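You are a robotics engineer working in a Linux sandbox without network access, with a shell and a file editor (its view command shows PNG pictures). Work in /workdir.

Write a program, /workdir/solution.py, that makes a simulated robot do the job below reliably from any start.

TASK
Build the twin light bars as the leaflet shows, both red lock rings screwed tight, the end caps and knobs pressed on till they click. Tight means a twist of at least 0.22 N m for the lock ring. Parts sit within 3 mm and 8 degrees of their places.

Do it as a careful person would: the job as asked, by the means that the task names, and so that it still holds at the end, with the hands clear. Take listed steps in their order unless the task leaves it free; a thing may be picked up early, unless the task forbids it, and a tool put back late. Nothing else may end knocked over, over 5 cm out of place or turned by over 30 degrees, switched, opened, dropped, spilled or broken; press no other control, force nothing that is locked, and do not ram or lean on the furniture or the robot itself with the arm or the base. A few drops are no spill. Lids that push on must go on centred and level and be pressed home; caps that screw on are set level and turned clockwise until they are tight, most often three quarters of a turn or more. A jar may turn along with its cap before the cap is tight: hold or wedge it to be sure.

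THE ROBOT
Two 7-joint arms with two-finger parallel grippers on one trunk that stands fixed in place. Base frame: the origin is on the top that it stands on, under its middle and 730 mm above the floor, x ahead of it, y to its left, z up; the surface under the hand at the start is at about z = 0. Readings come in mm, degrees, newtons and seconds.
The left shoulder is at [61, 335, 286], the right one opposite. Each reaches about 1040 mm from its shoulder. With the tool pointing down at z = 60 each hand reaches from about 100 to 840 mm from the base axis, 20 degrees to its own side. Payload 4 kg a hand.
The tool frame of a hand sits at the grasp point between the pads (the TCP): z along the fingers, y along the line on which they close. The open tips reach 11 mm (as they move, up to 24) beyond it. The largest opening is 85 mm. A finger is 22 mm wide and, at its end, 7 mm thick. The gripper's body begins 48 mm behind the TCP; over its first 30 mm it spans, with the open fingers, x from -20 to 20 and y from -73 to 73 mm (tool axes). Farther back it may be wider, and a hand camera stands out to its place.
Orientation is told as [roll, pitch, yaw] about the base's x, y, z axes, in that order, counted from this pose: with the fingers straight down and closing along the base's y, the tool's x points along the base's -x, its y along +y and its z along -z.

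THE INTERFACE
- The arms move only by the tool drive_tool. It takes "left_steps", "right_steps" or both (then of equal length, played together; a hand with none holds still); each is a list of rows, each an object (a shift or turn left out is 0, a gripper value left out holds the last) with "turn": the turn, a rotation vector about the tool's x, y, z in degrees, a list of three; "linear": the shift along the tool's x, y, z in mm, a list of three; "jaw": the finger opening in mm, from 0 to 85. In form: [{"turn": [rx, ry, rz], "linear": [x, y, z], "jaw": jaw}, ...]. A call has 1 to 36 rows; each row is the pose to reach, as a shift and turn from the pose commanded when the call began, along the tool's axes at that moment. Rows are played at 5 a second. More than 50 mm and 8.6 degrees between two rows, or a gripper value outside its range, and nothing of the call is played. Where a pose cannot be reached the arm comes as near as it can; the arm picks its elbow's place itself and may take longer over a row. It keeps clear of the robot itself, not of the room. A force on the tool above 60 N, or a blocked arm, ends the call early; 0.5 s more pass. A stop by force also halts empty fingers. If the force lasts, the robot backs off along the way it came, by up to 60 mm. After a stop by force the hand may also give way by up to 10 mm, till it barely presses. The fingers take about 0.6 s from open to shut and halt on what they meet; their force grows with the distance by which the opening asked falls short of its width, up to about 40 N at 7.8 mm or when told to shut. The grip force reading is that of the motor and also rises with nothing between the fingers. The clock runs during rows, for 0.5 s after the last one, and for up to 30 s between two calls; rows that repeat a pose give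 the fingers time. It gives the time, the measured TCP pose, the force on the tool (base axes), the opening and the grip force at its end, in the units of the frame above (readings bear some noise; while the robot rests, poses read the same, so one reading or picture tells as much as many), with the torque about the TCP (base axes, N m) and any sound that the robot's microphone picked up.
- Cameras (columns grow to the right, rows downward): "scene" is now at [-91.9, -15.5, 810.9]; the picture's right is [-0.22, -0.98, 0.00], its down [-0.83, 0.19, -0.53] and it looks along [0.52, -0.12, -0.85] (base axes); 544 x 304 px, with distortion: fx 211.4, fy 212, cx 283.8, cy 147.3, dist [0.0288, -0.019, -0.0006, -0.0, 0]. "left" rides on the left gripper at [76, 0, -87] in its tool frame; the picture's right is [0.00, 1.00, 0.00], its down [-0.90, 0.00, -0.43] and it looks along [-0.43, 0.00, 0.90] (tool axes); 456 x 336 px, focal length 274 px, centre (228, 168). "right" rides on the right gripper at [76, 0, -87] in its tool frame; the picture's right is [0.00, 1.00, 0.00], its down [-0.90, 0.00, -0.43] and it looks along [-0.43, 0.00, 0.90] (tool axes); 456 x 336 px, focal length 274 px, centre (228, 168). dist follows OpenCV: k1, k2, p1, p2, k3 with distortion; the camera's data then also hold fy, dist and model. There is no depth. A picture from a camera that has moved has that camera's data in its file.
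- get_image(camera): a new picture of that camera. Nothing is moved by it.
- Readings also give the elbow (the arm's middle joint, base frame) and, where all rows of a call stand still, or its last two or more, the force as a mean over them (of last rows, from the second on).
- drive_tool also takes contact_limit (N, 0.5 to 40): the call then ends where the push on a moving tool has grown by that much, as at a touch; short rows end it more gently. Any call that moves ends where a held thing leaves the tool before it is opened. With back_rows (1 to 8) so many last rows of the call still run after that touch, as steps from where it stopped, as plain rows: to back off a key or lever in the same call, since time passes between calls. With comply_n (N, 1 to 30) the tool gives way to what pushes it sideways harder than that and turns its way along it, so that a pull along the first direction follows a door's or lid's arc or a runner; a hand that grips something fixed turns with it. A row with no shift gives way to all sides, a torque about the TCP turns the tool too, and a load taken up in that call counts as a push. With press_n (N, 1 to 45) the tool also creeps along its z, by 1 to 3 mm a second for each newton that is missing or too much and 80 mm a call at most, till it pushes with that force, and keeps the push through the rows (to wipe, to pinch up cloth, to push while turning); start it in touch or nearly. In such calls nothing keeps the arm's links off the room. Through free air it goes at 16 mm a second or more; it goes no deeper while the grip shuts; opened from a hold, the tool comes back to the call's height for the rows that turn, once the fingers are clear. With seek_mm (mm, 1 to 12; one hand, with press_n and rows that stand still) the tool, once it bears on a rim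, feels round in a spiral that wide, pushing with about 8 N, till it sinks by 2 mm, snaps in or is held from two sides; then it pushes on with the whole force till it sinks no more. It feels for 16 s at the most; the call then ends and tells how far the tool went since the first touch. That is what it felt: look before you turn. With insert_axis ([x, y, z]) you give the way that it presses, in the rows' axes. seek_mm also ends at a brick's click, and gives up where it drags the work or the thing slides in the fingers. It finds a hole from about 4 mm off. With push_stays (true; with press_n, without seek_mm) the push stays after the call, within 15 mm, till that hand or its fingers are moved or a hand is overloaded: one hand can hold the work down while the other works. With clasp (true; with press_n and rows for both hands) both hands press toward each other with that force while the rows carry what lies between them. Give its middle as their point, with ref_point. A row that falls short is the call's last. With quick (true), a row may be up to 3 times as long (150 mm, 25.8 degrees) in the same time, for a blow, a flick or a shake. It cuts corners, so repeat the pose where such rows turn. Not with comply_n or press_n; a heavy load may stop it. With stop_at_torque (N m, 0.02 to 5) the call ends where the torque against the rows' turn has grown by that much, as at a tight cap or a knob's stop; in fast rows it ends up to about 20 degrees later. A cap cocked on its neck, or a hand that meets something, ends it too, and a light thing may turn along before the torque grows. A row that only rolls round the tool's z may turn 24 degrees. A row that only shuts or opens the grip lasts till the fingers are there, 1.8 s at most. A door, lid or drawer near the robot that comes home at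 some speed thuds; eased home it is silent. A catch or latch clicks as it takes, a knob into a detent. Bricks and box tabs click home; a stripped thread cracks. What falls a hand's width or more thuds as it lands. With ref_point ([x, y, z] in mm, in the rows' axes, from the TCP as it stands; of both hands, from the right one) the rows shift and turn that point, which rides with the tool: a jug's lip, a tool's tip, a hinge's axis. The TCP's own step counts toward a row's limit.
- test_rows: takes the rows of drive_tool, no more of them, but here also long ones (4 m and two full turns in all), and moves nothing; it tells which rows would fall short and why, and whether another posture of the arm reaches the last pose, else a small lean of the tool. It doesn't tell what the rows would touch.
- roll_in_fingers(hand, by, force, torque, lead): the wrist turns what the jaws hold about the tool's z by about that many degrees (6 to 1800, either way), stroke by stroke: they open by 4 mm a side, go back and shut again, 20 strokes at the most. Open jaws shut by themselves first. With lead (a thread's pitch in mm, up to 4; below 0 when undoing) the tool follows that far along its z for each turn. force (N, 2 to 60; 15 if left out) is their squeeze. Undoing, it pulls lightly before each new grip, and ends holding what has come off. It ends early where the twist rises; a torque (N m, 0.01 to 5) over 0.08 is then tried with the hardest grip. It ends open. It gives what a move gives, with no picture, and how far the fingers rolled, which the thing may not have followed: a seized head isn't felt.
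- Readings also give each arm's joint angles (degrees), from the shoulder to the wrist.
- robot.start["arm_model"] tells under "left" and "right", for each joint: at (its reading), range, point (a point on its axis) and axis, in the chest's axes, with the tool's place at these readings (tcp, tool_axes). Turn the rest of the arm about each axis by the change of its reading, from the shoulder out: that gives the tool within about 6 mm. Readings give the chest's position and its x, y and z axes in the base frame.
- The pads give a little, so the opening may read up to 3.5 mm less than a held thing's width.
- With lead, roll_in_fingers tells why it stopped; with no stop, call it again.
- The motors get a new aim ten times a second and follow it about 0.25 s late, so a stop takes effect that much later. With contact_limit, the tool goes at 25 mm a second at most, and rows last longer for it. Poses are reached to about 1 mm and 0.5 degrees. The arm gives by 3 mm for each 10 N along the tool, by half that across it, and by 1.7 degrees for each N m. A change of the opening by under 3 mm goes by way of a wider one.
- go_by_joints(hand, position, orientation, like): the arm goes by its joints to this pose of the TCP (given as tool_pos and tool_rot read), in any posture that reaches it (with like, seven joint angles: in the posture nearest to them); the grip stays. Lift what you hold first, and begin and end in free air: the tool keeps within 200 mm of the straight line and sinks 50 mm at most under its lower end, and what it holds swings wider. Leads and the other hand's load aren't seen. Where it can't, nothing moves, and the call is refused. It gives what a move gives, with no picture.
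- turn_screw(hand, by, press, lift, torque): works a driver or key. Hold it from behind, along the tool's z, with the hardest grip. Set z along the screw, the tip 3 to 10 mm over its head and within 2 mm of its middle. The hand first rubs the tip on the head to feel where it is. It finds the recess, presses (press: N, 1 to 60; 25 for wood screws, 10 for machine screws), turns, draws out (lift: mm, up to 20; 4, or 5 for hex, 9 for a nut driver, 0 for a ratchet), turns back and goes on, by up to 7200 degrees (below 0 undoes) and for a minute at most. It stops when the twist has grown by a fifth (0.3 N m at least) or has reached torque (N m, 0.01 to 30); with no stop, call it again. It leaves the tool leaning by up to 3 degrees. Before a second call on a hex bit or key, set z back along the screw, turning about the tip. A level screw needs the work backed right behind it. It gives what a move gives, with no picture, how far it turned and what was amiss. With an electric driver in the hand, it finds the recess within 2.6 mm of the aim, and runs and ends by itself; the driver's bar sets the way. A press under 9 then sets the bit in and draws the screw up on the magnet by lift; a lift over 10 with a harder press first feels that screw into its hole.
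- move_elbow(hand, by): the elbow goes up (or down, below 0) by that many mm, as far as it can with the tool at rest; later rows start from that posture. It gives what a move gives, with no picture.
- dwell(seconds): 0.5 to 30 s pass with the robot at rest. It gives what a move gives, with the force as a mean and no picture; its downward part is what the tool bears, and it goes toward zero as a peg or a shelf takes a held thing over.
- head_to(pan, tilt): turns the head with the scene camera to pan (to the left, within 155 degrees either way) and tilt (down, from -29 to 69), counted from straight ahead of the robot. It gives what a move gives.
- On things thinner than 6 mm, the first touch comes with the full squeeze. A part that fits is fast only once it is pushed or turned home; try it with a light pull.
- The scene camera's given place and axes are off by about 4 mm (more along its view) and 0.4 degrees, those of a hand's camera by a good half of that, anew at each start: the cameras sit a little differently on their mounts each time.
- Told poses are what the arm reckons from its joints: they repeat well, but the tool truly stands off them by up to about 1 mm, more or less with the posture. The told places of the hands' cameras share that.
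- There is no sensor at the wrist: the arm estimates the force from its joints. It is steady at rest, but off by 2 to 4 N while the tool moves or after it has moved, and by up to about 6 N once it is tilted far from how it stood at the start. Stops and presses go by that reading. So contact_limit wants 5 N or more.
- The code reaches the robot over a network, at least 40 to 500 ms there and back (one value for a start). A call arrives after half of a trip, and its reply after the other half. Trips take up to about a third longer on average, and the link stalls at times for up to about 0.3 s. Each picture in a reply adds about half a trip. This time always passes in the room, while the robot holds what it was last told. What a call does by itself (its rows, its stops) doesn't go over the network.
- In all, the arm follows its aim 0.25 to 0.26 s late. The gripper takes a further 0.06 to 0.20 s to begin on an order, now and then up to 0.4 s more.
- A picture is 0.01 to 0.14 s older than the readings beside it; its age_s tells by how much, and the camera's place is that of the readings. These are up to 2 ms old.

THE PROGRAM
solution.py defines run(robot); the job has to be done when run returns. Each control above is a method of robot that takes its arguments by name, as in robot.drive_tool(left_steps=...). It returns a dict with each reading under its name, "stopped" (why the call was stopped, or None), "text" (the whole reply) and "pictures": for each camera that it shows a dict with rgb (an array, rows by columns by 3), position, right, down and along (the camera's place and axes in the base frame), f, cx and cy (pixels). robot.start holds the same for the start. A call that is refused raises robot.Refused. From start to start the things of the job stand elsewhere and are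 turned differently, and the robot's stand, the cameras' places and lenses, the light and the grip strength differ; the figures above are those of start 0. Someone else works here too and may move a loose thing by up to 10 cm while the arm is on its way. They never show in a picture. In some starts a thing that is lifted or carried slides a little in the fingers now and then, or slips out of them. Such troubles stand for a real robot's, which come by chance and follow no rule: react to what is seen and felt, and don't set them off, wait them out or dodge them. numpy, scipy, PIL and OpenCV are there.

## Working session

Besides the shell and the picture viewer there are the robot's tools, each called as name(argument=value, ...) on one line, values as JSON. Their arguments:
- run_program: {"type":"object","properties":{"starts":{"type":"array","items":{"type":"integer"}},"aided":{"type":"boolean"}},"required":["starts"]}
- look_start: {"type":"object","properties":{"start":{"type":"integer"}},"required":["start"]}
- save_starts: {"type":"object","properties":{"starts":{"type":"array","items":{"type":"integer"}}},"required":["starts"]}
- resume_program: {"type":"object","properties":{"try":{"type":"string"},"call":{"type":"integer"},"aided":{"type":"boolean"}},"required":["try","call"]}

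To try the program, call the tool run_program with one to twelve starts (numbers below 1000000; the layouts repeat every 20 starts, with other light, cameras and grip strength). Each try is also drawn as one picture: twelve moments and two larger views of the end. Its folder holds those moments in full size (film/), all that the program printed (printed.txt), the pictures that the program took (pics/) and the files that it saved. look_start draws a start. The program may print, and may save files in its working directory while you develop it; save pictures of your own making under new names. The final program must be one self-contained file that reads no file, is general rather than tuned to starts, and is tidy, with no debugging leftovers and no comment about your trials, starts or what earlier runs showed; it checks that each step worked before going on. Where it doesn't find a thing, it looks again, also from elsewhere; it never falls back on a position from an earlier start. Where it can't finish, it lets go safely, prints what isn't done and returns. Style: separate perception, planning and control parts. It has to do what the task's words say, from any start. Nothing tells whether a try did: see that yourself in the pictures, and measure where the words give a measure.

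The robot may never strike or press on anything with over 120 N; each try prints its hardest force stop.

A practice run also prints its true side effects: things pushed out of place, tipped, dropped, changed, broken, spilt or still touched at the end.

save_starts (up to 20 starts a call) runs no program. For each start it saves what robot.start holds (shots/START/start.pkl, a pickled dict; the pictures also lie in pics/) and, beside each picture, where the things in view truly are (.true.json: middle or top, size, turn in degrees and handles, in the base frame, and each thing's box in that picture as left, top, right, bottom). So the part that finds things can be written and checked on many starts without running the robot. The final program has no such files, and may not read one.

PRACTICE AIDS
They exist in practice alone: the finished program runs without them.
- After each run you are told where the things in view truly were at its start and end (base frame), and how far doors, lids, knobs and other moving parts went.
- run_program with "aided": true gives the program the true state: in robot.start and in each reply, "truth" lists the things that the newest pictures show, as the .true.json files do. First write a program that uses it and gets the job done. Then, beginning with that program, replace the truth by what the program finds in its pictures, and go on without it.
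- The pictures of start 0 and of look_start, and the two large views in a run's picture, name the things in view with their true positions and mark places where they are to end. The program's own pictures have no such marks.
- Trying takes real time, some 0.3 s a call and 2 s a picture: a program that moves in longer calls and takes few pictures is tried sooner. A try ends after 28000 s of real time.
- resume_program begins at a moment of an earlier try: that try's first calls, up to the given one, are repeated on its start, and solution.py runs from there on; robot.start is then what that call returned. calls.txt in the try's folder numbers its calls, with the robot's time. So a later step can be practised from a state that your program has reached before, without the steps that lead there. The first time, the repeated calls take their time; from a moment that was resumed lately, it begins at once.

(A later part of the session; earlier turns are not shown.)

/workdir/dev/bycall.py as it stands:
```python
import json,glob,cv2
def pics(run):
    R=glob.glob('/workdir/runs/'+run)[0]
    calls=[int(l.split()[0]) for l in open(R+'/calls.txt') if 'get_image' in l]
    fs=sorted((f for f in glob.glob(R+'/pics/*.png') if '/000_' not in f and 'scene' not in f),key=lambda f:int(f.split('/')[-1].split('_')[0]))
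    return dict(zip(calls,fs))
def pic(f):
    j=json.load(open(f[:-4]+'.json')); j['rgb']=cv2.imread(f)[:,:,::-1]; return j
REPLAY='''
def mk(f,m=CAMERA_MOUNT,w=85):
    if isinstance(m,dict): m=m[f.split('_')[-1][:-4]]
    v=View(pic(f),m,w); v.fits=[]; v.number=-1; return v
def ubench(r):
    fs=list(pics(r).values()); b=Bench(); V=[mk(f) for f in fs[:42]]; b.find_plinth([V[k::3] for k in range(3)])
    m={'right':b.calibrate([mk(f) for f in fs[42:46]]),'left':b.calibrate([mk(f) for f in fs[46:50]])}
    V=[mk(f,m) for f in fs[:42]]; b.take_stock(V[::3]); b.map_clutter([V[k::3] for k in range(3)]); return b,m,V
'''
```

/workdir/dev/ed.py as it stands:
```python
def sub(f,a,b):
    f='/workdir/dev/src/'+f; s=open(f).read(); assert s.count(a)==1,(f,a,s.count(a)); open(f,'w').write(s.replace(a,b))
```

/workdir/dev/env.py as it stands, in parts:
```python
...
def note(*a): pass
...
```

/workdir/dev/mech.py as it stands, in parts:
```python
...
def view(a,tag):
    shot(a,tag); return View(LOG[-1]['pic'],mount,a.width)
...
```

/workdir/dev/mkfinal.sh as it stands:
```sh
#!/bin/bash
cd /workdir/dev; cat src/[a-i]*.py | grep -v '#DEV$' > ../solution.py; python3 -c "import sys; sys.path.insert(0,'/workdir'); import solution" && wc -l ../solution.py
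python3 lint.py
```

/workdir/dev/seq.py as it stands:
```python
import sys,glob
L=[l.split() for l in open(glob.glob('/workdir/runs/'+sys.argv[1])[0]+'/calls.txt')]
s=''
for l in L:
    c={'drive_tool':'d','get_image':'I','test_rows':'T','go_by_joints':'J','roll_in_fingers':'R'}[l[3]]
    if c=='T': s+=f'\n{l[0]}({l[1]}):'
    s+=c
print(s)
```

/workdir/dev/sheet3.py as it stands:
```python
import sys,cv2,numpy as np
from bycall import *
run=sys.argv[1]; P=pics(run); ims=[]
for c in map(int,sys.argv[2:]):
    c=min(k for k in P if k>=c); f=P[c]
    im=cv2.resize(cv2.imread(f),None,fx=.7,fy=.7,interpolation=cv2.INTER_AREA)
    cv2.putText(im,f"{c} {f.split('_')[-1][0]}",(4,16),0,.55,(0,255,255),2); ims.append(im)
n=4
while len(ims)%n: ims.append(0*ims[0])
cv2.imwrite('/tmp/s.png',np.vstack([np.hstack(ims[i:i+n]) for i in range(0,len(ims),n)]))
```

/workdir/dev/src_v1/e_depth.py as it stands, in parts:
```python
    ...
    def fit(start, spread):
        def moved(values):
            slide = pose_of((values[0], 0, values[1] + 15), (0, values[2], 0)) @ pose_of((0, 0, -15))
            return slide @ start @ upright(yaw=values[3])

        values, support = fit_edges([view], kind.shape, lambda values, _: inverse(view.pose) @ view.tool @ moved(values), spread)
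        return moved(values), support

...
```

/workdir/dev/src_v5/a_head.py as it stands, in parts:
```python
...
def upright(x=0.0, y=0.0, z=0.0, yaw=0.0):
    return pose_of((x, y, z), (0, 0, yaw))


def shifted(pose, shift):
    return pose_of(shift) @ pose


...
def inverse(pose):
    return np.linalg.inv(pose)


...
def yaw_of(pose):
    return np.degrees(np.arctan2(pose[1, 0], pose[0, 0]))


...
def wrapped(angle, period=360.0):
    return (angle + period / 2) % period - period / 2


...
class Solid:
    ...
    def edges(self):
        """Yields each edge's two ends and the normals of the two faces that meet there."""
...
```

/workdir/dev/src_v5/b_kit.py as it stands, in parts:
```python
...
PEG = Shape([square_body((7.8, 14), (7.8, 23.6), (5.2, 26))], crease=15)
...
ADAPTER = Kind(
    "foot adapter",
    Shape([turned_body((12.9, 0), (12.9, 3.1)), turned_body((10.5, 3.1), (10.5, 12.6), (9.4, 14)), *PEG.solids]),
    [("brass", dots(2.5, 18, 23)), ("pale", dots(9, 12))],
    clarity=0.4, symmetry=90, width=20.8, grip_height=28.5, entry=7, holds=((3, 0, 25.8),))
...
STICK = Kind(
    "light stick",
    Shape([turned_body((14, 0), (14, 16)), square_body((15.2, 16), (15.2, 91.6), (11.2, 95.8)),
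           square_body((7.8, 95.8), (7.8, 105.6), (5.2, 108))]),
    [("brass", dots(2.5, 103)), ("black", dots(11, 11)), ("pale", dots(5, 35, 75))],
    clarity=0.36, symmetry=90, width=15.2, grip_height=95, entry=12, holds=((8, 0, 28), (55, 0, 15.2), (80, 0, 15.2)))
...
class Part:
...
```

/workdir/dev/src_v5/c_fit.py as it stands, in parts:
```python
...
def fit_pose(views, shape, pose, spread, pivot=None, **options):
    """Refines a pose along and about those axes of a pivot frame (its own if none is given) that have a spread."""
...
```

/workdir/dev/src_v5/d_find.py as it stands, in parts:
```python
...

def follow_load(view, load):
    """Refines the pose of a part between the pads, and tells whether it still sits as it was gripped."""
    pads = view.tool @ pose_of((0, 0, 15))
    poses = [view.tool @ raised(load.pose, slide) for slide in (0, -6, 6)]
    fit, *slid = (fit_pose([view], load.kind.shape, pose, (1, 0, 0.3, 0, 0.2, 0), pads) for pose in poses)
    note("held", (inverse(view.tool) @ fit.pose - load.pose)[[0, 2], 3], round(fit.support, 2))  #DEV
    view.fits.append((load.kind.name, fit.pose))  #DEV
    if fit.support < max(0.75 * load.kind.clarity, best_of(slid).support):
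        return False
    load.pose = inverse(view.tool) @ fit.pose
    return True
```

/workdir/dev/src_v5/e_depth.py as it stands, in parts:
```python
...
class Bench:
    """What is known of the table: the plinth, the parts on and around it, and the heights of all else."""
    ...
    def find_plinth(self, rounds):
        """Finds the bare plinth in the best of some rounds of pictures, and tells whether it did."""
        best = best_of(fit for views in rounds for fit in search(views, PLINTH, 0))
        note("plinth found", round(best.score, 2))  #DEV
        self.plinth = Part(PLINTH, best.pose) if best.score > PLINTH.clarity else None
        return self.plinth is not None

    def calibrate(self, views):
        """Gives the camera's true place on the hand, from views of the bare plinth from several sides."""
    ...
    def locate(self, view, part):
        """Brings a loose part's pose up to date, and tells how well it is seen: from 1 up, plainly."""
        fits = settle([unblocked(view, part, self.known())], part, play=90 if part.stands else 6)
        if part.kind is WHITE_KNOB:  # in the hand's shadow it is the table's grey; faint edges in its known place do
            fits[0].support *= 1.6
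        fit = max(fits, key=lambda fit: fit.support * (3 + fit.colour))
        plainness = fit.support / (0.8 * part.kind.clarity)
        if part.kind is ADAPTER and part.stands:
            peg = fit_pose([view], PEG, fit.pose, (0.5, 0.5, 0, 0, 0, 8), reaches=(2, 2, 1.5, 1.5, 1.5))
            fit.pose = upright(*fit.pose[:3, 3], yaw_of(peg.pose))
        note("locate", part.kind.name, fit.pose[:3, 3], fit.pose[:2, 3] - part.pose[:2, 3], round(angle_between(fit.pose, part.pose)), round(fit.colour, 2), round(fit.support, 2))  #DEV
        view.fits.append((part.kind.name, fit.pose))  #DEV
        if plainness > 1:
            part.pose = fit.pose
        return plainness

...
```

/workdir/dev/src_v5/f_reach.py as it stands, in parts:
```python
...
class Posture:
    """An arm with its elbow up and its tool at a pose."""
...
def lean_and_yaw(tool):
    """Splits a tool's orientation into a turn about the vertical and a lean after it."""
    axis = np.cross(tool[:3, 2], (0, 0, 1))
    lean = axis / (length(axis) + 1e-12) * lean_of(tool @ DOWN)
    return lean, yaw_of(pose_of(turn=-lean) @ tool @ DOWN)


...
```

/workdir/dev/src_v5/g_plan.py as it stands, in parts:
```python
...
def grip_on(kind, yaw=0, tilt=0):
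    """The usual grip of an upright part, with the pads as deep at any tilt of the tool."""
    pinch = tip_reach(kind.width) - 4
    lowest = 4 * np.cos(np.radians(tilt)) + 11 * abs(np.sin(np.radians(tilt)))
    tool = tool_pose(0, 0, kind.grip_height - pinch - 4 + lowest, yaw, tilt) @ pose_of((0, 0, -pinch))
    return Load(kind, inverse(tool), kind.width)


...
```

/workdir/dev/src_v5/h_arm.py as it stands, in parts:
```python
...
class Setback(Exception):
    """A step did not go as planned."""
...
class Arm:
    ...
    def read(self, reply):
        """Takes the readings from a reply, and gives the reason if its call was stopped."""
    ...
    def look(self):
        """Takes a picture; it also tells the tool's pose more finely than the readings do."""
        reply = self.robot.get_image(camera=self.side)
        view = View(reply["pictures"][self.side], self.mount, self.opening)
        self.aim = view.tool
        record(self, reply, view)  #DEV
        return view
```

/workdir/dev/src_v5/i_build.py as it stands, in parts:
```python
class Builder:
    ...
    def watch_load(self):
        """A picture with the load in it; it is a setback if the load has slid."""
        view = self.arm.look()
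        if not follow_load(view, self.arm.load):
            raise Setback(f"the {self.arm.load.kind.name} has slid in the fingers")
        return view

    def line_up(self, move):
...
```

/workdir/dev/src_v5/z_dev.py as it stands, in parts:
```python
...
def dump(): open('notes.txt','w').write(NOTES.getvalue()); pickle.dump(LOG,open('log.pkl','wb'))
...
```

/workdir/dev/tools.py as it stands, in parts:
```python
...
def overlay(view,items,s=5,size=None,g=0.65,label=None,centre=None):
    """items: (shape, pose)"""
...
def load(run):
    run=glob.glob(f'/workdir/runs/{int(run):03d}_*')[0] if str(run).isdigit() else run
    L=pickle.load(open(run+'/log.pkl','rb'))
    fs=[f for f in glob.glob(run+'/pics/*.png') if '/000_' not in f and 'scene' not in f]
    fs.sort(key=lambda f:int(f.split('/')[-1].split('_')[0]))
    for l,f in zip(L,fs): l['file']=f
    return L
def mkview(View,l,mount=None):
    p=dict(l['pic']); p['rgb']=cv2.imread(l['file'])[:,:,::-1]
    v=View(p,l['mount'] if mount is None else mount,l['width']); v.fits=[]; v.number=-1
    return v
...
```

```bash
cd /workdir/dev; python3 - <<'P'
from ed import sub
sub('d_find.py','''def follow_load(view, load):''','''def turned_to_peg(view, pose):
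    """An adapter's pose, turned about its axis so that its square peg lies on the picture's edges."""
    peg = fit_pose([view], PEG, pose, (0.5, 0.5, 0, 0, 0, 8), reaches=(2, 2, 1.5, 1.5, 1.5))
    return pose @ upright(yaw=yaw_of(inverse(pose) @ peg.pose))


def follow_load(view, load):''')
sub('e_depth.py','''            peg = fit_pose([view], PEG, fit.pose, (0.5, 0.5, 0, 0, 0, 8), reaches=(2, 2, 1.5, 1.5, 1.5))
            fit.pose = upright(*fit.pose[:3, 3], yaw_of(peg.pose))
''','''            fit.pose = turned_to_peg(view, fit.pose)
''')
sub('i_build.py','''        view = self.arm.look()
        if not follow_load(view, self.arm.load):
            raise Setback(f"the {self.arm.load.kind.name} has slid in the fingers")
        return view
''','''        view, load = self.arm.look(), self.arm.load
        if not follow_load(view, load):
            raise Setback(f"the {load.kind.name} has slid in the fingers")
        if load.kind is ADAPTER:  # its round body may roll between the pads, and its socket is square
            note("peg turn", round(yaw_of(inverse(view.tool @ load.pose) @ turned_to_peg(view, view.tool @ load.pose)), 1))  #DEV
            load.pose = inverse(view.tool) @ turned_to_peg(view, view.tool @ load.pose)
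        return view
''')
P
cat > t37.py <<'P'
exec(open('/workdir/dev/env.py').read())
from bycall import *
exec(REPLAY)
r='046_start616'; P=pics(r); fs=list(P.values())
b=Bench(); V=[mk(f) for f in fs[:42:3]]; b.find_plinth([V])
m={'right':b.calibrate([mk(f) for f in fs[42:46]])}
v=mk(P[298],m,36.8); load=grip_on(ADAPTER,45)
part=Part(ADAPTER,v.tool@load.pose); part.pose=upright(*part.pose[:2,3],0,yaw_of(part.pose)); print(b.locate(v,part))
load.pose=inverse(v.tool)@part.pose; load.pose[1,3]=0; l0=load.pose.copy()
for c in [k for k in P if 300<k<342]:
    v=mk(P[c],m,20.8); ok=follow_load(v,load); load.pose=inverse(v.tool)@turned_to_peg(v,v.tool@load.pose); print(c,ok,round(yaw_of(inverse(l0)@load.pose),1))
# repeated application on the recorded pairs, against truth
out=pickle.load(open('/tmp/held.pkl','rb')); E=[]; last=None
for r,i,l,pose,t in out:
    v=mkview(View,l); d=last[2] if last and last[:2]==(r,i-1) else 0
    p=turned_to_peg(v,pose@upright(yaw=d)); last=(r,i,yaw_of(inverse(pose)@p))
    if l['tag']=='over': E.append(wrapped(yaw_of(p)-t['yaw'],90))
print(len(E),np.percentile(np.abs(E),(50,90,97,100)))
P
python3 t37.py
```

```text
2.3568599475311207
301 True -13.0
304 True -14.0
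308 True -13.9
311 True -13.9
315 True -13.5
318 True -14.1
322 True -13.5
325 True -13.3
329 True -12.8
332 True -13.0
336 True -13.0
339 True -13.5
137 [1.01 2.31 3.3  4.27]
```

```bash
cd /workdir/dev; ./mkfinal.sh; grep -nE "DEV|BLIND|note\(|truth|open\(|pickle|\.fits|record\(" ../solution.py; cp -r src src_v6; cp ../solution.py solution_v6.py; md5sum ../solution.py; diff solution_v5.py solution_v6.py
```

```text
1931 ../solution.py
unused: []
long: []
7312e3c16f16833d1d24fbede809e49f  ../solution.py
728a729,734
> def turned_to_peg(view, pose):
>     """An adapter's pose, turned about its axis so that its square peg lies on the picture's edges."""
>     peg = fit_pose([view], PEG, pose, (0.5, 0.5, 0, 0, 0, 8), reaches=(2, 2, 1.5, 1.5, 1.5))
>     return pose @ upright(yaw=yaw_of(inverse(pose) @ peg.pose))
> 
> 
939,940c945
<             peg = fit_pose([view], PEG, fit.pose, (0.5, 0.5, 0, 0, 0, 8), reaches=(2, 2, 1.5, 1.5, 1.5))
<             fit.pose = upright(*fit.pose[:3, 3], yaw_of(peg.pose))
---
>             fit.pose = turned_to_peg(view, fit.pose)
1758,1760c1763,1767
<         view = self.arm.look()
<         if not follow_load(view, self.arm.load):
<             raise Setback(f"the {self.arm.load.kind.name} has slid in the fingers")
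---
>         view, load = self.arm.look(), self.arm.load
>         if not follow_load(view, load):
>             raise Setback(f"the {load.kind.name} has slid in the fingers")
>         if load.kind is ADAPTER:  # its round body may roll between the pads, and its socket is square
>             load.pose = inverse(view.tool) @ turned_to_peg(view, view.tool @ load.pose)
```

run_program(starts=[700,701,702,703,704,705,706])

```text
start 700: the program ran to its end; ended at 991 s after 473 calls; force stops 0; side effects: none; picture: runs/047_start700/film.png
truly, at the start (base frame, mm): light bar plinth middle [318.0, -47.0, 24.0], turned -90.0 degrees; foot adapter middle [468.0, 33.0, 13.0], turned 54.0 degrees; light stick middle [309.0, 267.0, 54.0], turned 96.0 degrees; diffuser tube middle [380.0, 193.0, 39.0], turned -135.0 degrees; light stick middle [445.0, 261.0, 54.0], turned -17.0 degrees; diffuser tube middle [143.0, 41.0, 39.0], turned -55.0 degrees; foot adapter middle [419.0, -411.0, 13.0], turned 10.0 degrees; light stick middle [318.0, -237.0, 54.0], turned -17.0 degrees; diffuser tube middle [132.0, -229.0, 39.0], turned 47.0 degrees; light stick middle [416.0, -77.0, 54.0], turned -79.0 degrees; diffuser tube middle [469.0, -63.0, 39.0], turned 138.0 degrees; battery pack middle [151.0, -155.0, 15.0], turned 136.0 degrees; lock ring middle [75.0, 103.0, 8.0], turned 114.0 degrees; end cap middle [278.0, 169.0, 10.0], turned 156.0 degrees; blue knob middle [194.0, 0.0, 8.0], turned 28.0 degrees; lock ring middle [396.0, -222.0, 8.0], turned -102.0 degrees
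truly, at the end (base frame, mm): light bar plinth middle [318.0, -47.0, 24.0], turned -89.0 degrees; light stick middle [319.0, -142.0, 204.0], turned 1.0 degrees; diffuser tube middle [317.0, 48.0, 109.0], turned -164.0 degrees; light stick middle [317.0, 48.0, 204.0], turned -89.0 degrees; diffuser tube middle [317.0, 47.0, 205.0], turned -75.0 degrees; light stick middle [319.0, -142.0, 108.0], turned 2.0 degrees; diffuser tube middle [319.0, -141.0, 205.0], turned -22.0 degrees; diffuser tube middle [319.0, -142.0, 109.0], turned 118.0 degrees; battery pack middle [335.0, -47.0, 27.0], turned 91.0 degrees; lock ring middle [317.0, 48.0, 39.0], turned 58.0 degrees; end cap middle [317.0, 48.0, 256.0], turned 136.0 degrees; blue knob middle [292.0, -19.0, 37.0], turned 18.0 degrees; lock ring middle [318.0, -142.0, 39.0], turned -114.0 degrees; end cap middle [319.0, -142.0, 256.0], turned -125.0 degrees; white knob middle [293.0, -75.0, 37.0], turned 42.0 degrees; side grip middle [490.0, 500.0, 45.0], turned -90.0 degrees
Setback: the blue knob is not where it was.
The twin light bars are built.

start 701: the program ran to its end; ended at 4107 s after 1939 calls; force stops 0; side effects: none; picture: runs/047_start701/film.png
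truly, at the start (base frame, mm): light bar plinth middle [307.0, 20.0, 24.0], turned -90.0 degrees; foot adapter middle [434.0, -96.0, 13.0], turned -97.0 degrees; light stick middle [584.0, 256.0, 54.0], turned 5.0 degrees; diffuser tube middle [204.0, 135.0, 39.0], turned -161.0 degrees; light stick middle [355.0, 198.0, 54.0], turned 141.0 degrees; diffuser tube middle [183.0, 228.0, 39.0], turned -139.0 degrees; foot adapter middle [102.0, -185.0, 13.0], turned 149.0 degrees; light stick middle [431.0, 26.0, 54.0], turned -43.0 degrees; diffuser tube middle [405.0, 134.0, 39.0], turned -26.0 degrees; light stick middle [350.0, -274.0, 54.0], turned 157.0 degrees; diffuser tube middle [159.0, -29.0, 39.0], turned 39.0 degrees; battery pack middle [122.0, 37.0, 15.0], turned 162.0 degrees; lock ring middle [464.0, 211.0, 8.0], turned -29.0 degrees; end cap middle [337.0, 291.0, 10.0], turned 15.0 degrees; blue knob middle [455.0, -34.0, 8.0], turned -70.0 degrees; lock ring middle [414.0, -191.0, 8.0], turned -13.0 degrees
truly, at the end (base frame, mm): light bar plinth middle [306.0, 19.0, 24.0], turned -90.0 degrees; foot adapter middle [307.0, 114.0, 53.0], turned -89.0 degrees; light stick middle [584.0, 256.0, 54.0], turned 5.0 degrees; diffuser tube middle [300.0, 41.0, 56.0], turned -175.0 degrees; light stick middle [301.0, 43.0, 54.0], turned -180.0 degrees; diffuser tube middle [183.0, 228.0, 39.0], turned -139.0 degrees; light stick middle [306.0, -76.0, 108.0], turned 0.0 degrees; diffuser tube middle [405.0, 134.0, 39.0], turned -26.0 degrees; light stick middle [341.0, -191.0, 54.0], turned -150.0 degrees; diffuser tube middle [306.0, -76.0, 109.0], turned 48.0 degrees; battery pack middle [323.0, 20.0, 27.0], turned 90.0 degrees; lock ring middle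 [307.0, 114.0, 39.0], turned -100.0 degrees; end cap middle [337.0, 291.0, 10.0], turned 15.0 degrees; blue knob middle [282.0, 47.0, 37.0], turned -60.0 degrees; lock ring middle [306.0, -76.0, 39.0], turned 4.0 degrees; end cap middle [247.0, -208.0, 10.0], turned 35.0 degrees
Setback: the lock ring slipped out of the fingers.
Setback: the right arm was held back.
Setback: the right arm was held back.
Setback: the light stick does not go onto its seat.
Setback: the light stick does not go onto its seat.
Setback: the light stick has slid in the fingers.
Setback: the light stick does not go onto its seat.
Setback: the light stick does not go onto its seat.
Setback: the light stick slipped out of the fingers.
Setback: the light stick has slid in the fingers.
Setback: the light stick does not go onto its seat.
Setback: the light stick does not go onto its seat.
Setback: the light stick does not go onto its seat.
Setback: the light stick has slid in the fingers.
Setback: the light stick does not go onto its seat.
Setback: the light stick does not go onto its seat.
Setback: the light stick does not go onto its seat.
Setback: the light stick slipped out of the fingers.
Setback: the light stick has slid in the fingers.
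Setback: the light stick does not go onto its seat.
Setback: the light stick does not go onto its seat.
Not done: light stick, light stick, diffuser tube, diffuser tube, end cap, end cap.

start 702: the program ran to its end; ended at 1022 s after 430 calls; force stops 0; side effects: none; picture: runs/047_start702/film.png
truly, at the start (base frame, mm): light bar plinth middle [327.0, -28.0, 24.0], turned -74.0 degrees; foot adapter middle [186.0, -55.0, 13.0], turned -143.0 degrees; light stick middle [361.0, 243.0, 54.0], turned 73.0 degrees; diffuser tube middle [477.0, 218.0, 39.0], turned -17.0 degrees; light stick middle [353.0, 291.0, 54.0], turned 5.0 degrees; diffuser tube middle [470.0, 69.0, 39.0], turned 149.0 degrees; foot adapter middle [473.0, -133.0, 13.0], turned 159.0 degrees; light stick middle [380.0, -347.0, 54.0], turned -17.0 degrees; diffuser tube middle [173.0, 35.0, 39.0], turned 4.0 degrees; light stick middle [432.0, -218.0, 54.0], turned 92.0 degrees; diffuser tube middle [133.0, -47.0, 39.0], turned 171.0 degrees; battery pack middle [232.0, 154.0, 15.0], turned 171.0 degrees; lock ring middle [396.0, 160.0, 8.0], turned 158.0 degrees; end cap middle [228.0, 291.0, 10.0], turned -87.0 degrees; blue knob middle [229.0, -215.0, 8.0], turned -167.0 degrees; lock ring middle [220.0, -285.0, 8.0], turned 53.0 degrees
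truly, at the end (base frame, mm): light bar plinth middle [328.0, -28.0, 24.0], turned -74.0 degrees; diffuser tube middle [354.0, -119.0, 205.0], turned -51.0 degrees; light stick middle [301.0, 63.0, 204.0], turned -74.0 degrees; diffuser tube middle [354.0, -118.0, 109.0], turned 145.0 degrees; light stick middle [354.0, -119.0, 204.0], turned 16.0 degrees; diffuser tube middle [300.0, 63.0, 109.0], turned -10.0 degrees; light stick middle [354.0, -119.0, 108.0], turned 104.0 degrees; diffuser tube middle [301.0, 63.0, 205.0], turned -152.0 degrees; battery pack middle [344.0, -23.0, 27.0], turned -73.0 degrees; lock ring middle [301.0, 63.0, 39.0], turned 130.0 degrees; end cap middle [354.0, -119.0, 256.0], turned -21.0 degrees; blue knob middle [296.0, -8.0, 37.0], turned -102.0 degrees; lock ring middle [354.0, -119.0, 39.0], turned 63.0 degrees; end cap middle [301.0, 63.0, 256.0], turned 29.0 degrees; white knob middle [311.0, -62.0, 37.0], turned 101.0 degrees; side grip middle [490.0, 500.0, 45.0], turned -90.0 degrees
The twin light bars are built.

start 703: the program ran to its end; ended at 974 s after 432 calls; force stops 0; side effects: none; picture: runs/047_start703/film.png
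truly, at the start (base frame, mm): light bar plinth middle [348.0, -97.0, 24.0], turned -91.0 degrees; foot adapter middle [231.0, 152.0, 13.0], turned 164.0 degrees; light stick middle [483.0, -156.0, 54.0], turned -31.0 degrees; diffuser tube middle [429.0, 63.0, 39.0], turned -8.0 degrees; light stick middle [144.0, -9.0, 54.0], turned -48.0 degrees; diffuser tube middle [486.0, -18.0, 39.0], turned -176.0 degrees; foot adapter middle [440.0, -278.0, 13.0], turned 61.0 degrees; light stick middle [435.0, -143.0, 54.0], turned -1.0 degrees; diffuser tube middle [257.0, -167.0, 39.0], turned 71.0 degrees; light stick middle [403.0, -419.0, 54.0], turned 60.0 degrees; diffuser tube middle [204.0, -249.0, 39.0], turned -165.0 degrees; battery pack middle [99.0, 84.0, 15.0], turned 99.0 degrees; lock ring middle [220.0, 81.0, 8.0], turned -133.0 degrees; end cap middle [211.0, -52.0, 10.0], turned 112.0 degrees; lock ring middle [275.0, -333.0, 8.0], turned -40.0 degrees; end cap middle [434.0, -338.0, 10.0], turned -55.0 degrees
truly, at the end (base frame, mm): light bar plinth middle [348.0, -97.0, 24.0], turned -91.0 degrees; diffuser tube middle [350.0, -2.0, 109.0], turned -19.0 degrees; light stick middle [350.0, -2.0, 204.0], turned -91.0 degrees; diffuser tube middle [350.0, -2.0, 205.0], turned -168.0 degrees; light stick middle [350.0, -3.0, 108.0], turned 88.0 degrees; diffuser tube middle [345.0, -192.0, 109.0], turned 80.0 degrees; diffuser tube middle [345.0, -192.0, 205.0], turned -146.0 degrees; battery pack middle [365.0, -97.0, 27.0], turned 88.0 degrees; lock ring middle [350.0, -2.0, 39.0], turned -168.0 degrees; end cap middle [350.0, -2.0, 256.0], turned 131.0 degrees; blue knob middle [324.0, -69.0, 37.0], turned -36.0 degrees; lock ring middle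 [346.0, -192.0, 39.0], turned -45.0 degrees; end cap middle [346.0, -192.0, 256.0], turned -27.0 degrees; white knob middle [322.0, -125.0, 37.0], turned -23.0 degrees; side grip middle [490.0, 400.0, 45.0], turned -90.0 degrees; video lamp middle [412.0, 390.0, 26.0], turned -90.0 degrees
The twin light bars are built.

start 704: the program ran to its end; ended at 1021 s after 478 calls; force stops 0; side effects: none; picture: runs/047_start704/film.png
truly, at the start (base frame, mm): light bar plinth middle [414.0, -41.0, 24.0], turned -91.0 degrees; foot adapter middle [162.0, 65.0, 13.0], turned -178.0 degrees; light stick middle [120.0, 243.0, 54.0], turned 3.0 degrees; diffuser tube middle [248.0, 232.0, 39.0], turned 28.0 degrees; light stick middle [558.0, 256.0, 54.0], turned 115.0 degrees; diffuser tube middle [273.0, 126.0, 39.0], turned -86.0 degrees; foot adapter middle [457.0, -273.0, 13.0], turned 106.0 degrees; light stick middle [163.0, -147.0, 54.0], turned -177.0 degrees; diffuser tube middle [139.0, -219.0, 39.0], turned -139.0 degrees; light stick middle [363.0, -266.0, 54.0], turned 161.0 degrees; diffuser tube middle [262.0, -94.0, 39.0], turned 156.0 degrees; battery pack middle [287.0, 27.0, 15.0], turned 0.0 degrees; lock ring middle [345.0, 155.0, 8.0], turned 102.0 degrees; end cap middle [438.0, 146.0, 10.0], turned 102.0 degrees; blue knob middle [408.0, 246.0, 8.0], turned -30.0 degrees; lock ring middle [269.0, -355.0, 8.0], turned 115.0 degrees
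truly, at the end (base frame, mm): light bar plinth middle [414.0, -41.0, 24.0], turned -91.0 degrees; light stick middle [413.0, -135.0, 204.0], turned -1.0 degrees; diffuser tube middle [413.0, -134.0, 205.0], turned -13.0 degrees; diffuser tube middle [415.0, 55.0, 109.0], turned -97.0 degrees; light stick middle [416.0, 54.0, 204.0], turned -90.0 degrees; diffuser tube middle [416.0, 54.0, 205.0], turned -179.0 degrees; light stick middle [413.0, -135.0, 108.0], turned 178.0 degrees; diffuser tube middle [413.0, -134.0, 109.0], turned 167.0 degrees; battery pack middle [432.0, -41.0, 27.0], turned -91.0 degrees; lock ring middle [416.0, 54.0, 39.0], turned 76.0 degrees; end cap middle [416.0, 54.0, 256.0], turned 101.0 degrees; blue knob middle [390.0, -12.0, 37.0], turned -56.0 degrees; lock ring middle [413.0, -136.0, 39.0], turned 119.0 degrees; end cap middle [413.0, -135.0, 256.0], turned 119.0 degrees; white knob middle [389.0, -68.0, 37.0], turned -158.0 degrees; side grip middle [490.0, 500.0, 45.0], turned -90.0 degrees
Setback: the blue knob is not where it was.
The twin light bars are built.

start 705: the program ran to its end; ended at 1248 s after 587 calls; force stops 0; side effects: none; picture: runs/047_start705/film.png
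truly, at the start (base frame, mm): light bar plinth middle [338.0, -11.0, 24.0], turned -90.0 degrees; foot adapter middle [470.0, 50.0, 13.0], turned 55.0 degrees; light stick middle [232.0, 87.0, 54.0], turned 71.0 degrees; diffuser tube middle [312.0, 235.0, 39.0], turned -166.0 degrees; light stick middle [439.0, 113.0, 54.0], turned -87.0 degrees; diffuser tube middle [476.0, 243.0, 39.0], turned -53.0 degrees; foot adapter middle [310.0, -211.0, 13.0], turned -18.0 degrees; light stick middle [435.0, -365.0, 54.0], turned -31.0 degrees; diffuser tube middle [378.0, -195.0, 39.0], turned -179.0 degrees; light stick middle [481.0, -85.0, 54.0], turned 4.0 degrees; diffuser tube middle [250.0, -252.0, 39.0], turned 177.0 degrees; battery pack middle [128.0, 205.0, 15.0], turned 91.0 degrees; lock ring middle [437.0, 174.0, 8.0], turned 99.0 degrees; end cap middle [434.0, -1.0, 10.0], turned -94.0 degrees; blue knob middle [222.0, -150.0, 8.0], turned -168.0 degrees; lock ring middle [378.0, -260.0, 8.0], turned -52.0 degrees
truly, at the end (base frame, mm): light bar plinth middle [338.0, -11.0, 24.0], turned -90.0 degrees; diffuser tube middle [339.0, 83.0, 205.0], turned -176.0 degrees; light stick middle [339.0, 84.0, 108.0], turned -90.0 degrees; diffuser tube middle [338.0, 84.0, 109.0], turned -83.0 degrees; light stick middle [337.0, -105.0, 204.0], turned 0.0 degrees; diffuser tube middle [337.0, -106.0, 109.0], turned -159.0 degrees; light stick middle [337.0, -105.0, 108.0], turned 0.0 degrees; diffuser tube middle [337.0, -104.0, 205.0], turned -173.0 degrees; battery pack middle [355.0, -11.0, 27.0], turned 90.0 degrees; lock ring middle [339.0, 84.0, 39.0], turned -7.0 degrees; end cap middle [339.0, 84.0, 256.0], turned -104.0 degrees; blue knob middle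 [313.0, 17.0, 37.0], turned -109.0 degrees; lock ring middle [337.0, -106.0, 39.0], turned -89.0 degrees; end cap middle [337.0, -105.0, 256.0], turned 15.0 degrees; white knob middle [313.0, -39.0, 37.0], turned 134.0 degrees; side grip middle [490.0, 500.0, 45.0], turned -90.0 degrees
Setback: the foot adapter is not where it was.
Setback: the light stick has slid in the fingers.
Setback: the light stick slipped out of the fingers.
The twin light bars are built.

start 706: the program ran to its end; ended at 1053 s after 455 calls; force stops 0; side effects: none; picture: runs/047_start706/film.png
truly, at the start (base frame, mm): light bar plinth middle [263.0, -36.0, 24.0], turned -79.0 degrees; foot adapter middle [369.0, -72.0, 13.0], turned 27.0 degrees; light stick middle [243.0, 177.0, 54.0], turned -65.0 degrees; diffuser tube middle [435.0, 264.0, 39.0], turned 75.0 degrees; light stick middle [215.0, 278.0, 54.0], turned -143.0 degrees; diffuser tube middle [148.0, 46.0, 39.0], turned 81.0 degrees; foot adapter middle [442.0, -250.0, 13.0], turned 76.0 degrees; light stick middle [391.0, 37.0, 54.0], turned 69.0 degrees; diffuser tube middle [385.0, -166.0, 39.0], turned -25.0 degrees; light stick middle [135.0, -113.0, 54.0], turned 89.0 degrees; diffuser tube middle [252.0, -362.0, 39.0], turned 120.0 degrees; battery pack middle [43.0, -213.0, 15.0], turned 96.0 degrees; lock ring middle [112.0, 192.0, 8.0], turned 161.0 degrees; end cap middle [418.0, 129.0, 10.0], turned 160.0 degrees; blue knob middle [448.0, 24.0, 8.0], turned 89.0 degrees; lock ring middle [154.0, -175.0, 8.0], turned 86.0 degrees
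truly, at the end (base frame, mm): light bar plinth middle [262.0, -36.0, 24.0], turned -79.0 degrees; light stick middle [244.0, 58.0, 204.0], turned -79.0 degrees; diffuser tube middle [245.0, 57.0, 205.0], turned 26.0 degrees; light stick middle [281.0, -129.0, 204.0], turned -169.0 degrees; diffuser tube middle [244.0, 58.0, 109.0], turned 63.0 degrees; light stick middle [244.0, 58.0, 108.0], turned 11.0 degrees; diffuser tube middle [280.0, -128.0, 109.0], turned -34.0 degrees; diffuser tube middle [280.0, -128.0, 205.0], turned 142.0 degrees; battery pack middle [279.0, -32.0, 27.0], turned -79.0 degrees; lock ring middle [244.0, 58.0, 39.0], turned 142.0 degrees; end cap middle [244.0, 58.0, 256.0], turned 170.0 degrees; blue knob middle [232.0, -13.0, 37.0], turned -120.0 degrees; lock ring middle [281.0, -129.0, 39.0], turned 124.0 degrees; end cap middle [281.0, -129.0, 256.0], turned -156.0 degrees; white knob middle [243.0, -68.0, 37.0], turned -154.0 degrees; side grip middle [440.0, 500.0, 45.0], turned -90.0 degrees
The twin light bars are built.
```

```bash
cd /workdir/dev; python3 seq.py 047_start701 | cut -c1-200 | head -24
```

```text
dJdJdIdIdIdIdIdIdIdIdIdIdIdIdIdIdIdIdIdIdIdIdIddIdIdIdIdIdIdIdIdIdIdIdIdIdIdIdIdIdIdIdIdIddIdIdIdIdJdIdIdIdI
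109(197.3):TdIddIddIddIddddI
126(225.1):TdIddIddIddIddddI
143(251.3):TdIddIddIddIddddI
160(278.2):TdIddIddIddIddddI
177(304.4):TdIddIddIddIddddI
194(331.6):TdIddIdddddIdIdIdIdIdIdIddIdIdIdIdIdIdIddIddIdIdIdI
245(450.6):Td
247(455.0):T
248(456.5):T
249(456.8):T
250(458.7):TdIddIddIddddddIdIdIdIdd
274(526.2):TdIddIddIdddddJddIdIdIdI
298(585.9):TdIddIddIddIdddddIdRRdIdJ
323(723.7):TdIddIddIddIdddddIdRRdIdJ
348(868.0):TdIddIddIddIddddIdJ
367(900.9):TdIddIddIddIddddI
384(928.0):TdIddIddIddIddddId
402(966.0):TdIddIddIddIdddddId
421(1008.5):TdIddIddIddIdddIdddddIdIdIdIddIdIdIdIdIdIdIddIdIdIdIdIdIdId
480(1127.3):TdIddIddIddIdddIddIdddIddIdddIddIdddIddIdddIddIdddIddddddIdIdIdIddIdIdIdIdIdIdIddIdIdIdIdIdIdId
575(1316.0):TdIddIddIddIdddIddIdddIddIdddIddIdddIddIdddIddIdddIddddddIdIdIdIdJdIdIdIdIdIdIdIddIdIdIdIdIdIdId
671(1518.1):TdIddIddIddIdddIddIdddIddIdddIdIddddddIdIdIdIdJdIdIdIdIdIdIdIddIdIdIdIdIdIdId
748(1681.8):TdIddIddIddIdddIddIdddIddIdddIddIdddIddIdddIddIdddIddddddIdIdIdIddIdIdIdIdIdIdIddIdIdIdIdIdIdId
```

View /workdir/runs/047_start701/film.png

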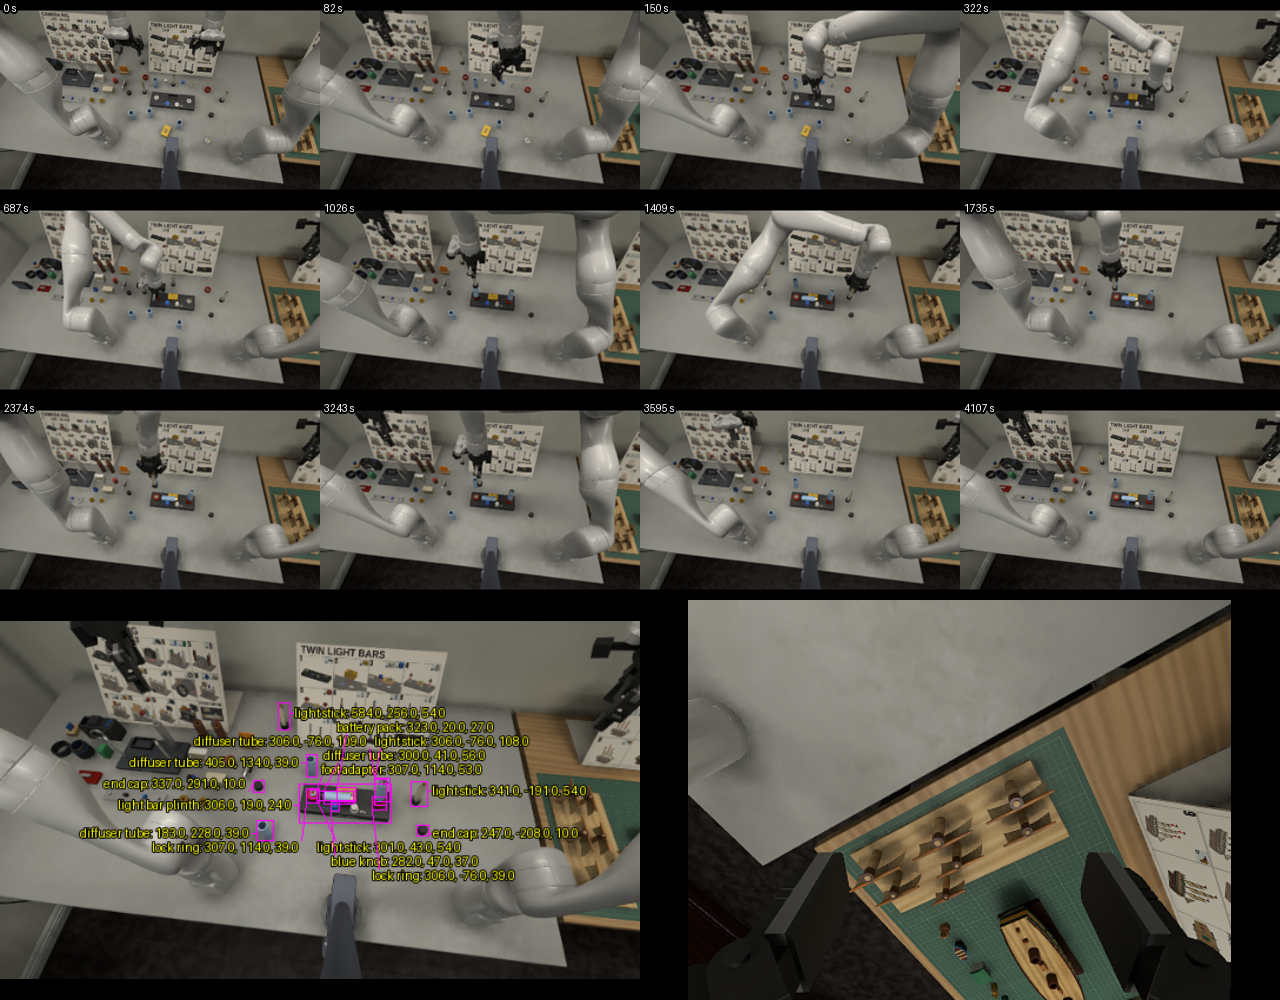

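```bash
cd /workdir/dev; python3 sheet3.py 047_start701 423 426 429 432 436 442 444 446; sed -n '421,444p' ../runs/047_start701/calls.txt; cat > t38.py <<'P'
exec(open('/workdir/dev/env.py').read())
from bycall import *
exec(REPLAY)
P=pics(sys.argv[1])
for c,f in P.items():
    if int(sys.argv[2])<=c<=int(sys.argv[3]):
        v=mk(f); side=f.split('_')[-1][:-4]; p=Posture(side,v.tool)
        print(c,side,v.tool[:3,3],lean_and_yaw(v.tool)[0],round(lean_and_yaw(v.tool)[1],1),'span %.0f bend %.0f roll %.0f twist %.0f lead %.0f bearing %.0f'%(p.span,p.bend,p.roll,p.twist,p.lead,p.bearing))
P
python3 t38.py 047_start701 384 450
```

```text
421 1008.5 s test_rows
422 1012.5 s drive_tool
423 1012.7 s get_image
424 1014.0 s drive_tool
425 1016.9 s drive_tool
426 1017.1 s get_image
427 1018.6 s drive_tool
428 1023.4 s drive_tool
429 1023.6 s get_image
430 1025.7 s drive_tool
431 1027.2 s drive_tool
432 1027.4 s get_image
433 1028.9 s drive_tool
434 1033.5 s drive_tool
435 1035.7 s drive_tool
436 1035.9 s get_image
437 1037.1 s drive_tool
438 1042.0 s drive_tool
439 1043.1 s drive_tool
440 1045.2 s drive_tool
441 1050.1 s drive_tool
442 1050.3 s get_image
443 1054.8 s drive_tool
444 1055.0 s get_image
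386 right [203.45 135.31 124.97] [-0.13  0.58  0.  ] -109.9 span 510 bend 52 roll -2 twist -0 lead 242 bearing 73
389 right [203.99 134.83  75.25] [-0. -0.  0.] -109.9 span 496 bend 44 roll -3 twist 0 lead 268 bearing 73
392 right [293.19  92.93 256.8 ] [ 0.17 -0.39  0.  ] -120.3 span 558 bend 72 roll -2 twist 0 lead 184 bearing 61
395 right [305.72 114.94 242.48] [ 0. -0.  0.] -120.3 span 573 bend 71 roll -1 twist 0 lead 209 bearing 61
400 right [305.98 114.18 195.72] [-0.52  0.27  0.  ] -119.8 span 555 bend 65 roll -1 twist 0 lead 227 bearing 61
404 left [157.69 -28.08 125.27] [-0.  0.  0.] 110.1 span 400 bend 41 roll -4 twist -0 lead 166 bearing 75
407 left [158.41 -28.6   74.77] [ 0. -0.  0.] 110.1 span 384 bend 31 roll -5 twist 1 lead 207 bearing 75
410 left [293.81 -53.56 256.19] [-0.  0.  0.] 119.9 span 529 bend 69 roll 2 twist -0 lead 155 bearing 59
413 left [305.13 -75.24 242.19] [ 0.01 -0.18  0.  ] 119.4 span 543 bend 69 roll 2 twist 0 lead 180 bearing 59
419 left [305.68 -75.05 194.51] [-0.11 -0.69  0.  ] 119.9 span 521 bend 61 roll 1 twist 0 lead 198 bearing 59
423 right [ 349.82 -272.71  143.11] [-0.08  0.35  0.  ] 163.5 span 340 bend 40 roll -28 twist 0 lead 97 bearing 11
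426 right [ 350.36 -272.53   95.04] [ 0.    0.43 -0.  ] 158.2 span 320 bend 29 roll -33 twist -0 lead 147 bearing 11
429 right [306.34  88.74 277.58] [ 0.11 -0.55  0.  ] -90.8 span 570 bend 75 roll 29 twist 0 lead 180 bearing 60
432 right [306.33 113.46 268.01] [ 0. -0.  0.] -89.7 span 584 bend 75 roll 29 twist -0 lead 201 bearing 61
436 right [ 338.25 -189.45  134.87] [-0.65 -0.19  0.  ] -179.9 span 350 bend 38 roll -27 twist 0 lead 116 bearing 27
442 right [ 340.32 -215.95  178.54] [20.07 -0.15  0.  ] 90.1 span 334 bend 45 roll -71 twist -29 lead 68 bearing 2
444 right [ 365.86 -189.46  178.02] [ 0.31 20.06 -0.  ] 179.8 span 472 bend 71 roll -15 twist -7 lead 187 bearing 19
446 right [ 339.46 -164.46  178.46] [-20.09   0.11   0.  ] -89.9 span 431 bend 64 roll 37 twist 16 lead 155 bearing 44
448 right [ 317.86 -177.01  178.91] [ -9.84 -17.41   0.  ] -29.8 span 321 bend 43 roll 77 twist 30 lead 53 bearing 51
```

View /tmp/s.png

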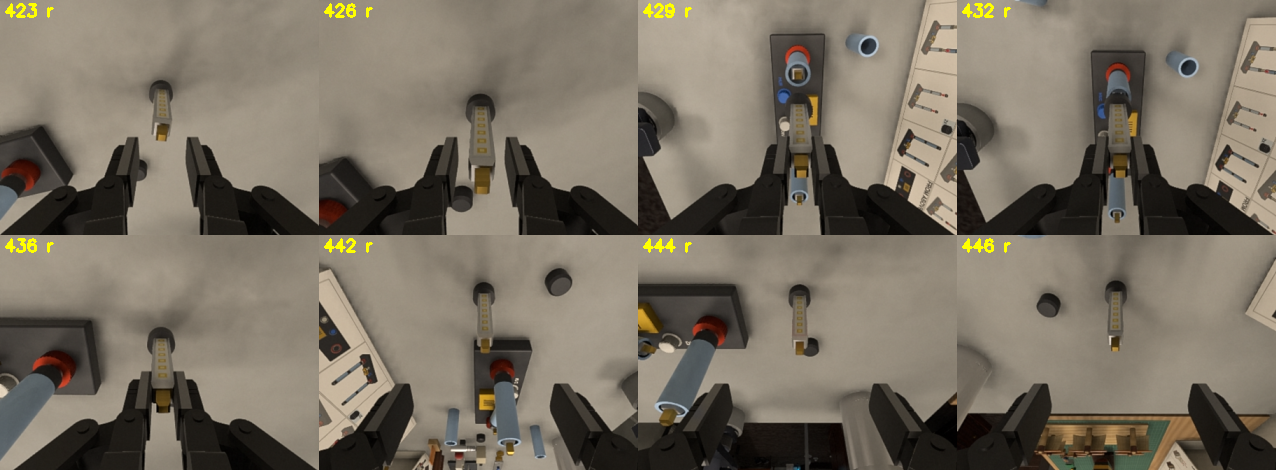

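```bash
cd /workdir; cat > solution.py <<'P'
def run(robot):
    print(robot.start["text"])
    robot.get_image(camera="right"); robot.get_image(camera="scene")
P
```

```text
(no output)
```

resume_program(try="047_start701", call=433)

```text
start 701: the program ran to its end; ended at 1030 s after 2 calls; force stops 0; side effects: bars stick b1 is still touched; picture: runs/048_start701/film.png
truly, at the start (base frame, mm): light bar plinth middle [307.0, 20.0, 24.0], turned -90.0 degrees; foot adapter middle [434.0, -96.0, 13.0], turned -97.0 degrees; light stick middle [584.0, 256.0, 54.0], turned 5.0 degrees; diffuser tube middle [204.0, 135.0, 39.0], turned -161.0 degrees; light stick middle [355.0, 198.0, 54.0], turned 141.0 degrees; diffuser tube middle [183.0, 228.0, 39.0], turned -139.0 degrees; foot adapter middle [102.0, -185.0, 13.0], turned 149.0 degrees; light stick middle [431.0, 26.0, 54.0], turned -43.0 degrees; diffuser tube middle [405.0, 134.0, 39.0], turned -26.0 degrees; light stick middle [350.0, -274.0, 54.0], turned 157.0 degrees; diffuser tube middle [159.0, -29.0, 39.0], turned 39.0 degrees; battery pack middle [122.0, 37.0, 15.0], turned 162.0 degrees; lock ring middle [464.0, 211.0, 8.0], turned -29.0 degrees; end cap middle [337.0, 291.0, 10.0], turned 15.0 degrees; blue knob middle [455.0, -34.0, 8.0], turned -70.0 degrees; lock ring middle [414.0, -191.0, 8.0], turned -13.0 degrees
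truly, at the end (base frame, mm): light bar plinth middle [306.0, 19.0, 24.0], turned -90.0 degrees; foot adapter middle [307.0, 114.0, 53.0], turned -89.0 degrees; light stick middle [584.0, 256.0, 54.0], turned 5.0 degrees; diffuser tube middle [307.0, 114.0, 109.0], turned -170.0 degrees; light stick middle [307.0, 114.0, 108.0], turned -179.0 degrees; diffuser tube middle [183.0, 228.0, 39.0], turned -139.0 degrees; light stick middle [306.0, -76.0, 108.0], turned 0.0 degrees; diffuser tube middle [405.0, 134.0, 39.0], turned -26.0 degrees; light stick middle [306.0, 112.0, 216.0], turned -90.0 degrees; diffuser tube middle [306.0, -76.0, 109.0], turned 48.0 degrees; battery pack middle [323.0, 20.0, 27.0], turned 90.0 degrees; lock ring middle [307.0, 114.0, 39.0], turned -100.0 degrees; end cap middle [337.0, 291.0, 10.0], turned 15.0 degrees; blue knob middle [282.0, 47.0, 37.0], turned -60.0 degrees; lock ring middle [306.0, -76.0, 39.0], turned 4.0 degrees; end cap middle [247.0, -208.0, 10.0], turned 35.0 degrees
clock: 1028.9
left_tool_pos: [382.2, 469.5, 368.7]
left_tool_rot: [0.1, 0.0, 119.8]
left_ft_force: [-1.1, -1.1, 0.2]
left_moment: [0.09, -0.23, 0.08]
left_width: 35.9
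left_grasp_force: 0.0
left_joint angles: [-78.5, 14.9, -70.3, 88.1, 14.0, 87.0, 68.3]
left_elbow: [71.1, 431.9, 693.9]
right_tool_pos: [305.1, 113.8, 267.9]
right_tool_rot: [0.2, 0.0, -89.8]
right_ft_force: [-0.2, 1.0, 23.1]
right_moment: [-0.25, -0.07, 0.28]
right_width: 14.7
right_grasp_force: 38.7
right_joint angles: [32.6, 38.7, -54.6, 74.3, 31.2, 82.0, 5.2]
right_elbow: [281.9, -196.8, 618.0]
right joints allow a turn about the tool's z of: [210.0, -190.0]
chest position: [-0.2, -0.2, 285.7]
chest axes: [[1.0, 0.0, 0.0002], [0.0, 1.0, 0.0001], [-0.0002, -0.0001, 1.0]]
head pan, tilt: [6.6, 61.7]
```

```bash
cd /workdir/dev; cat > t39.py <<'P'
exec(open('/workdir/dev/env.py').read())
from bycall import *
exec(REPLAY)
def note(*a): print('   ',*a)
r='047_start701'; P=pics(r); fs=list(P.values())
b=Bench(); V=[mk(f) for f in fs[:42:3]]; b.find_plinth([V])
m={'right':b.calibrate([mk(f) for f in fs[42:46]])}
pickle.dump(m,open('/tmp/m701.pkl','wb'))
v=mk(P[426],m,31.2); load=grip_on(STICK)
part=Part(STICK,v.tool@load.pose); part.pose=upright(*part.pose[:2,3],0,yaw_of(part.pose)); print(b.locate(v,part))
off=(inverse(v.tool)@part.pose-load.pose)[:3,3]; print(off); load.pose=shifted(load.pose,off*(1,0,1))
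ims=[overlay(v,[(STICK.shape,part.pose)],3,(100,230),centre=(228,180))]
for c in (429,432,436):
    v=mk(P[c],m,14.7); ok=follow_load(v,load); print(c,ok,load.pose[:3,3])
    ims.append(overlay(v,[(STICK.shape,v.tool@load.pose)],3,(100,230),centre=(228,180)))
raw=[overlay(mk(P[c],m),[],3,(100,230),centre=(228,180)) for c in (426,429,432,436)]
cv2.imwrite('/tmp/s.png',np.vstack([np.hstack(raw),np.hstack(ims)]))
P
python3 t39.py
```

```text
    plinth found 0.37
    mount [-1.6  -0.34  3.52 -0.35 -0.11 -0.21 -0.77 -3.53  0.3 ] 0.8
    locate light stick [ 350.06 -272.52    0.  ] [0.17 0.  ] 1 0.83 0.81
2.806386430149555
[ 0.16 -0.07  0.04]
    held [1.42 0.02] 0.32
429 True [ 1.58  0.   95.07]
    held [ 0.2  -0.06] 0.37
432 True [ 1.77  0.   95.01]
    held [-0.04  0.05] 0.34
436 False [ 1.77  0.   95.01]
```

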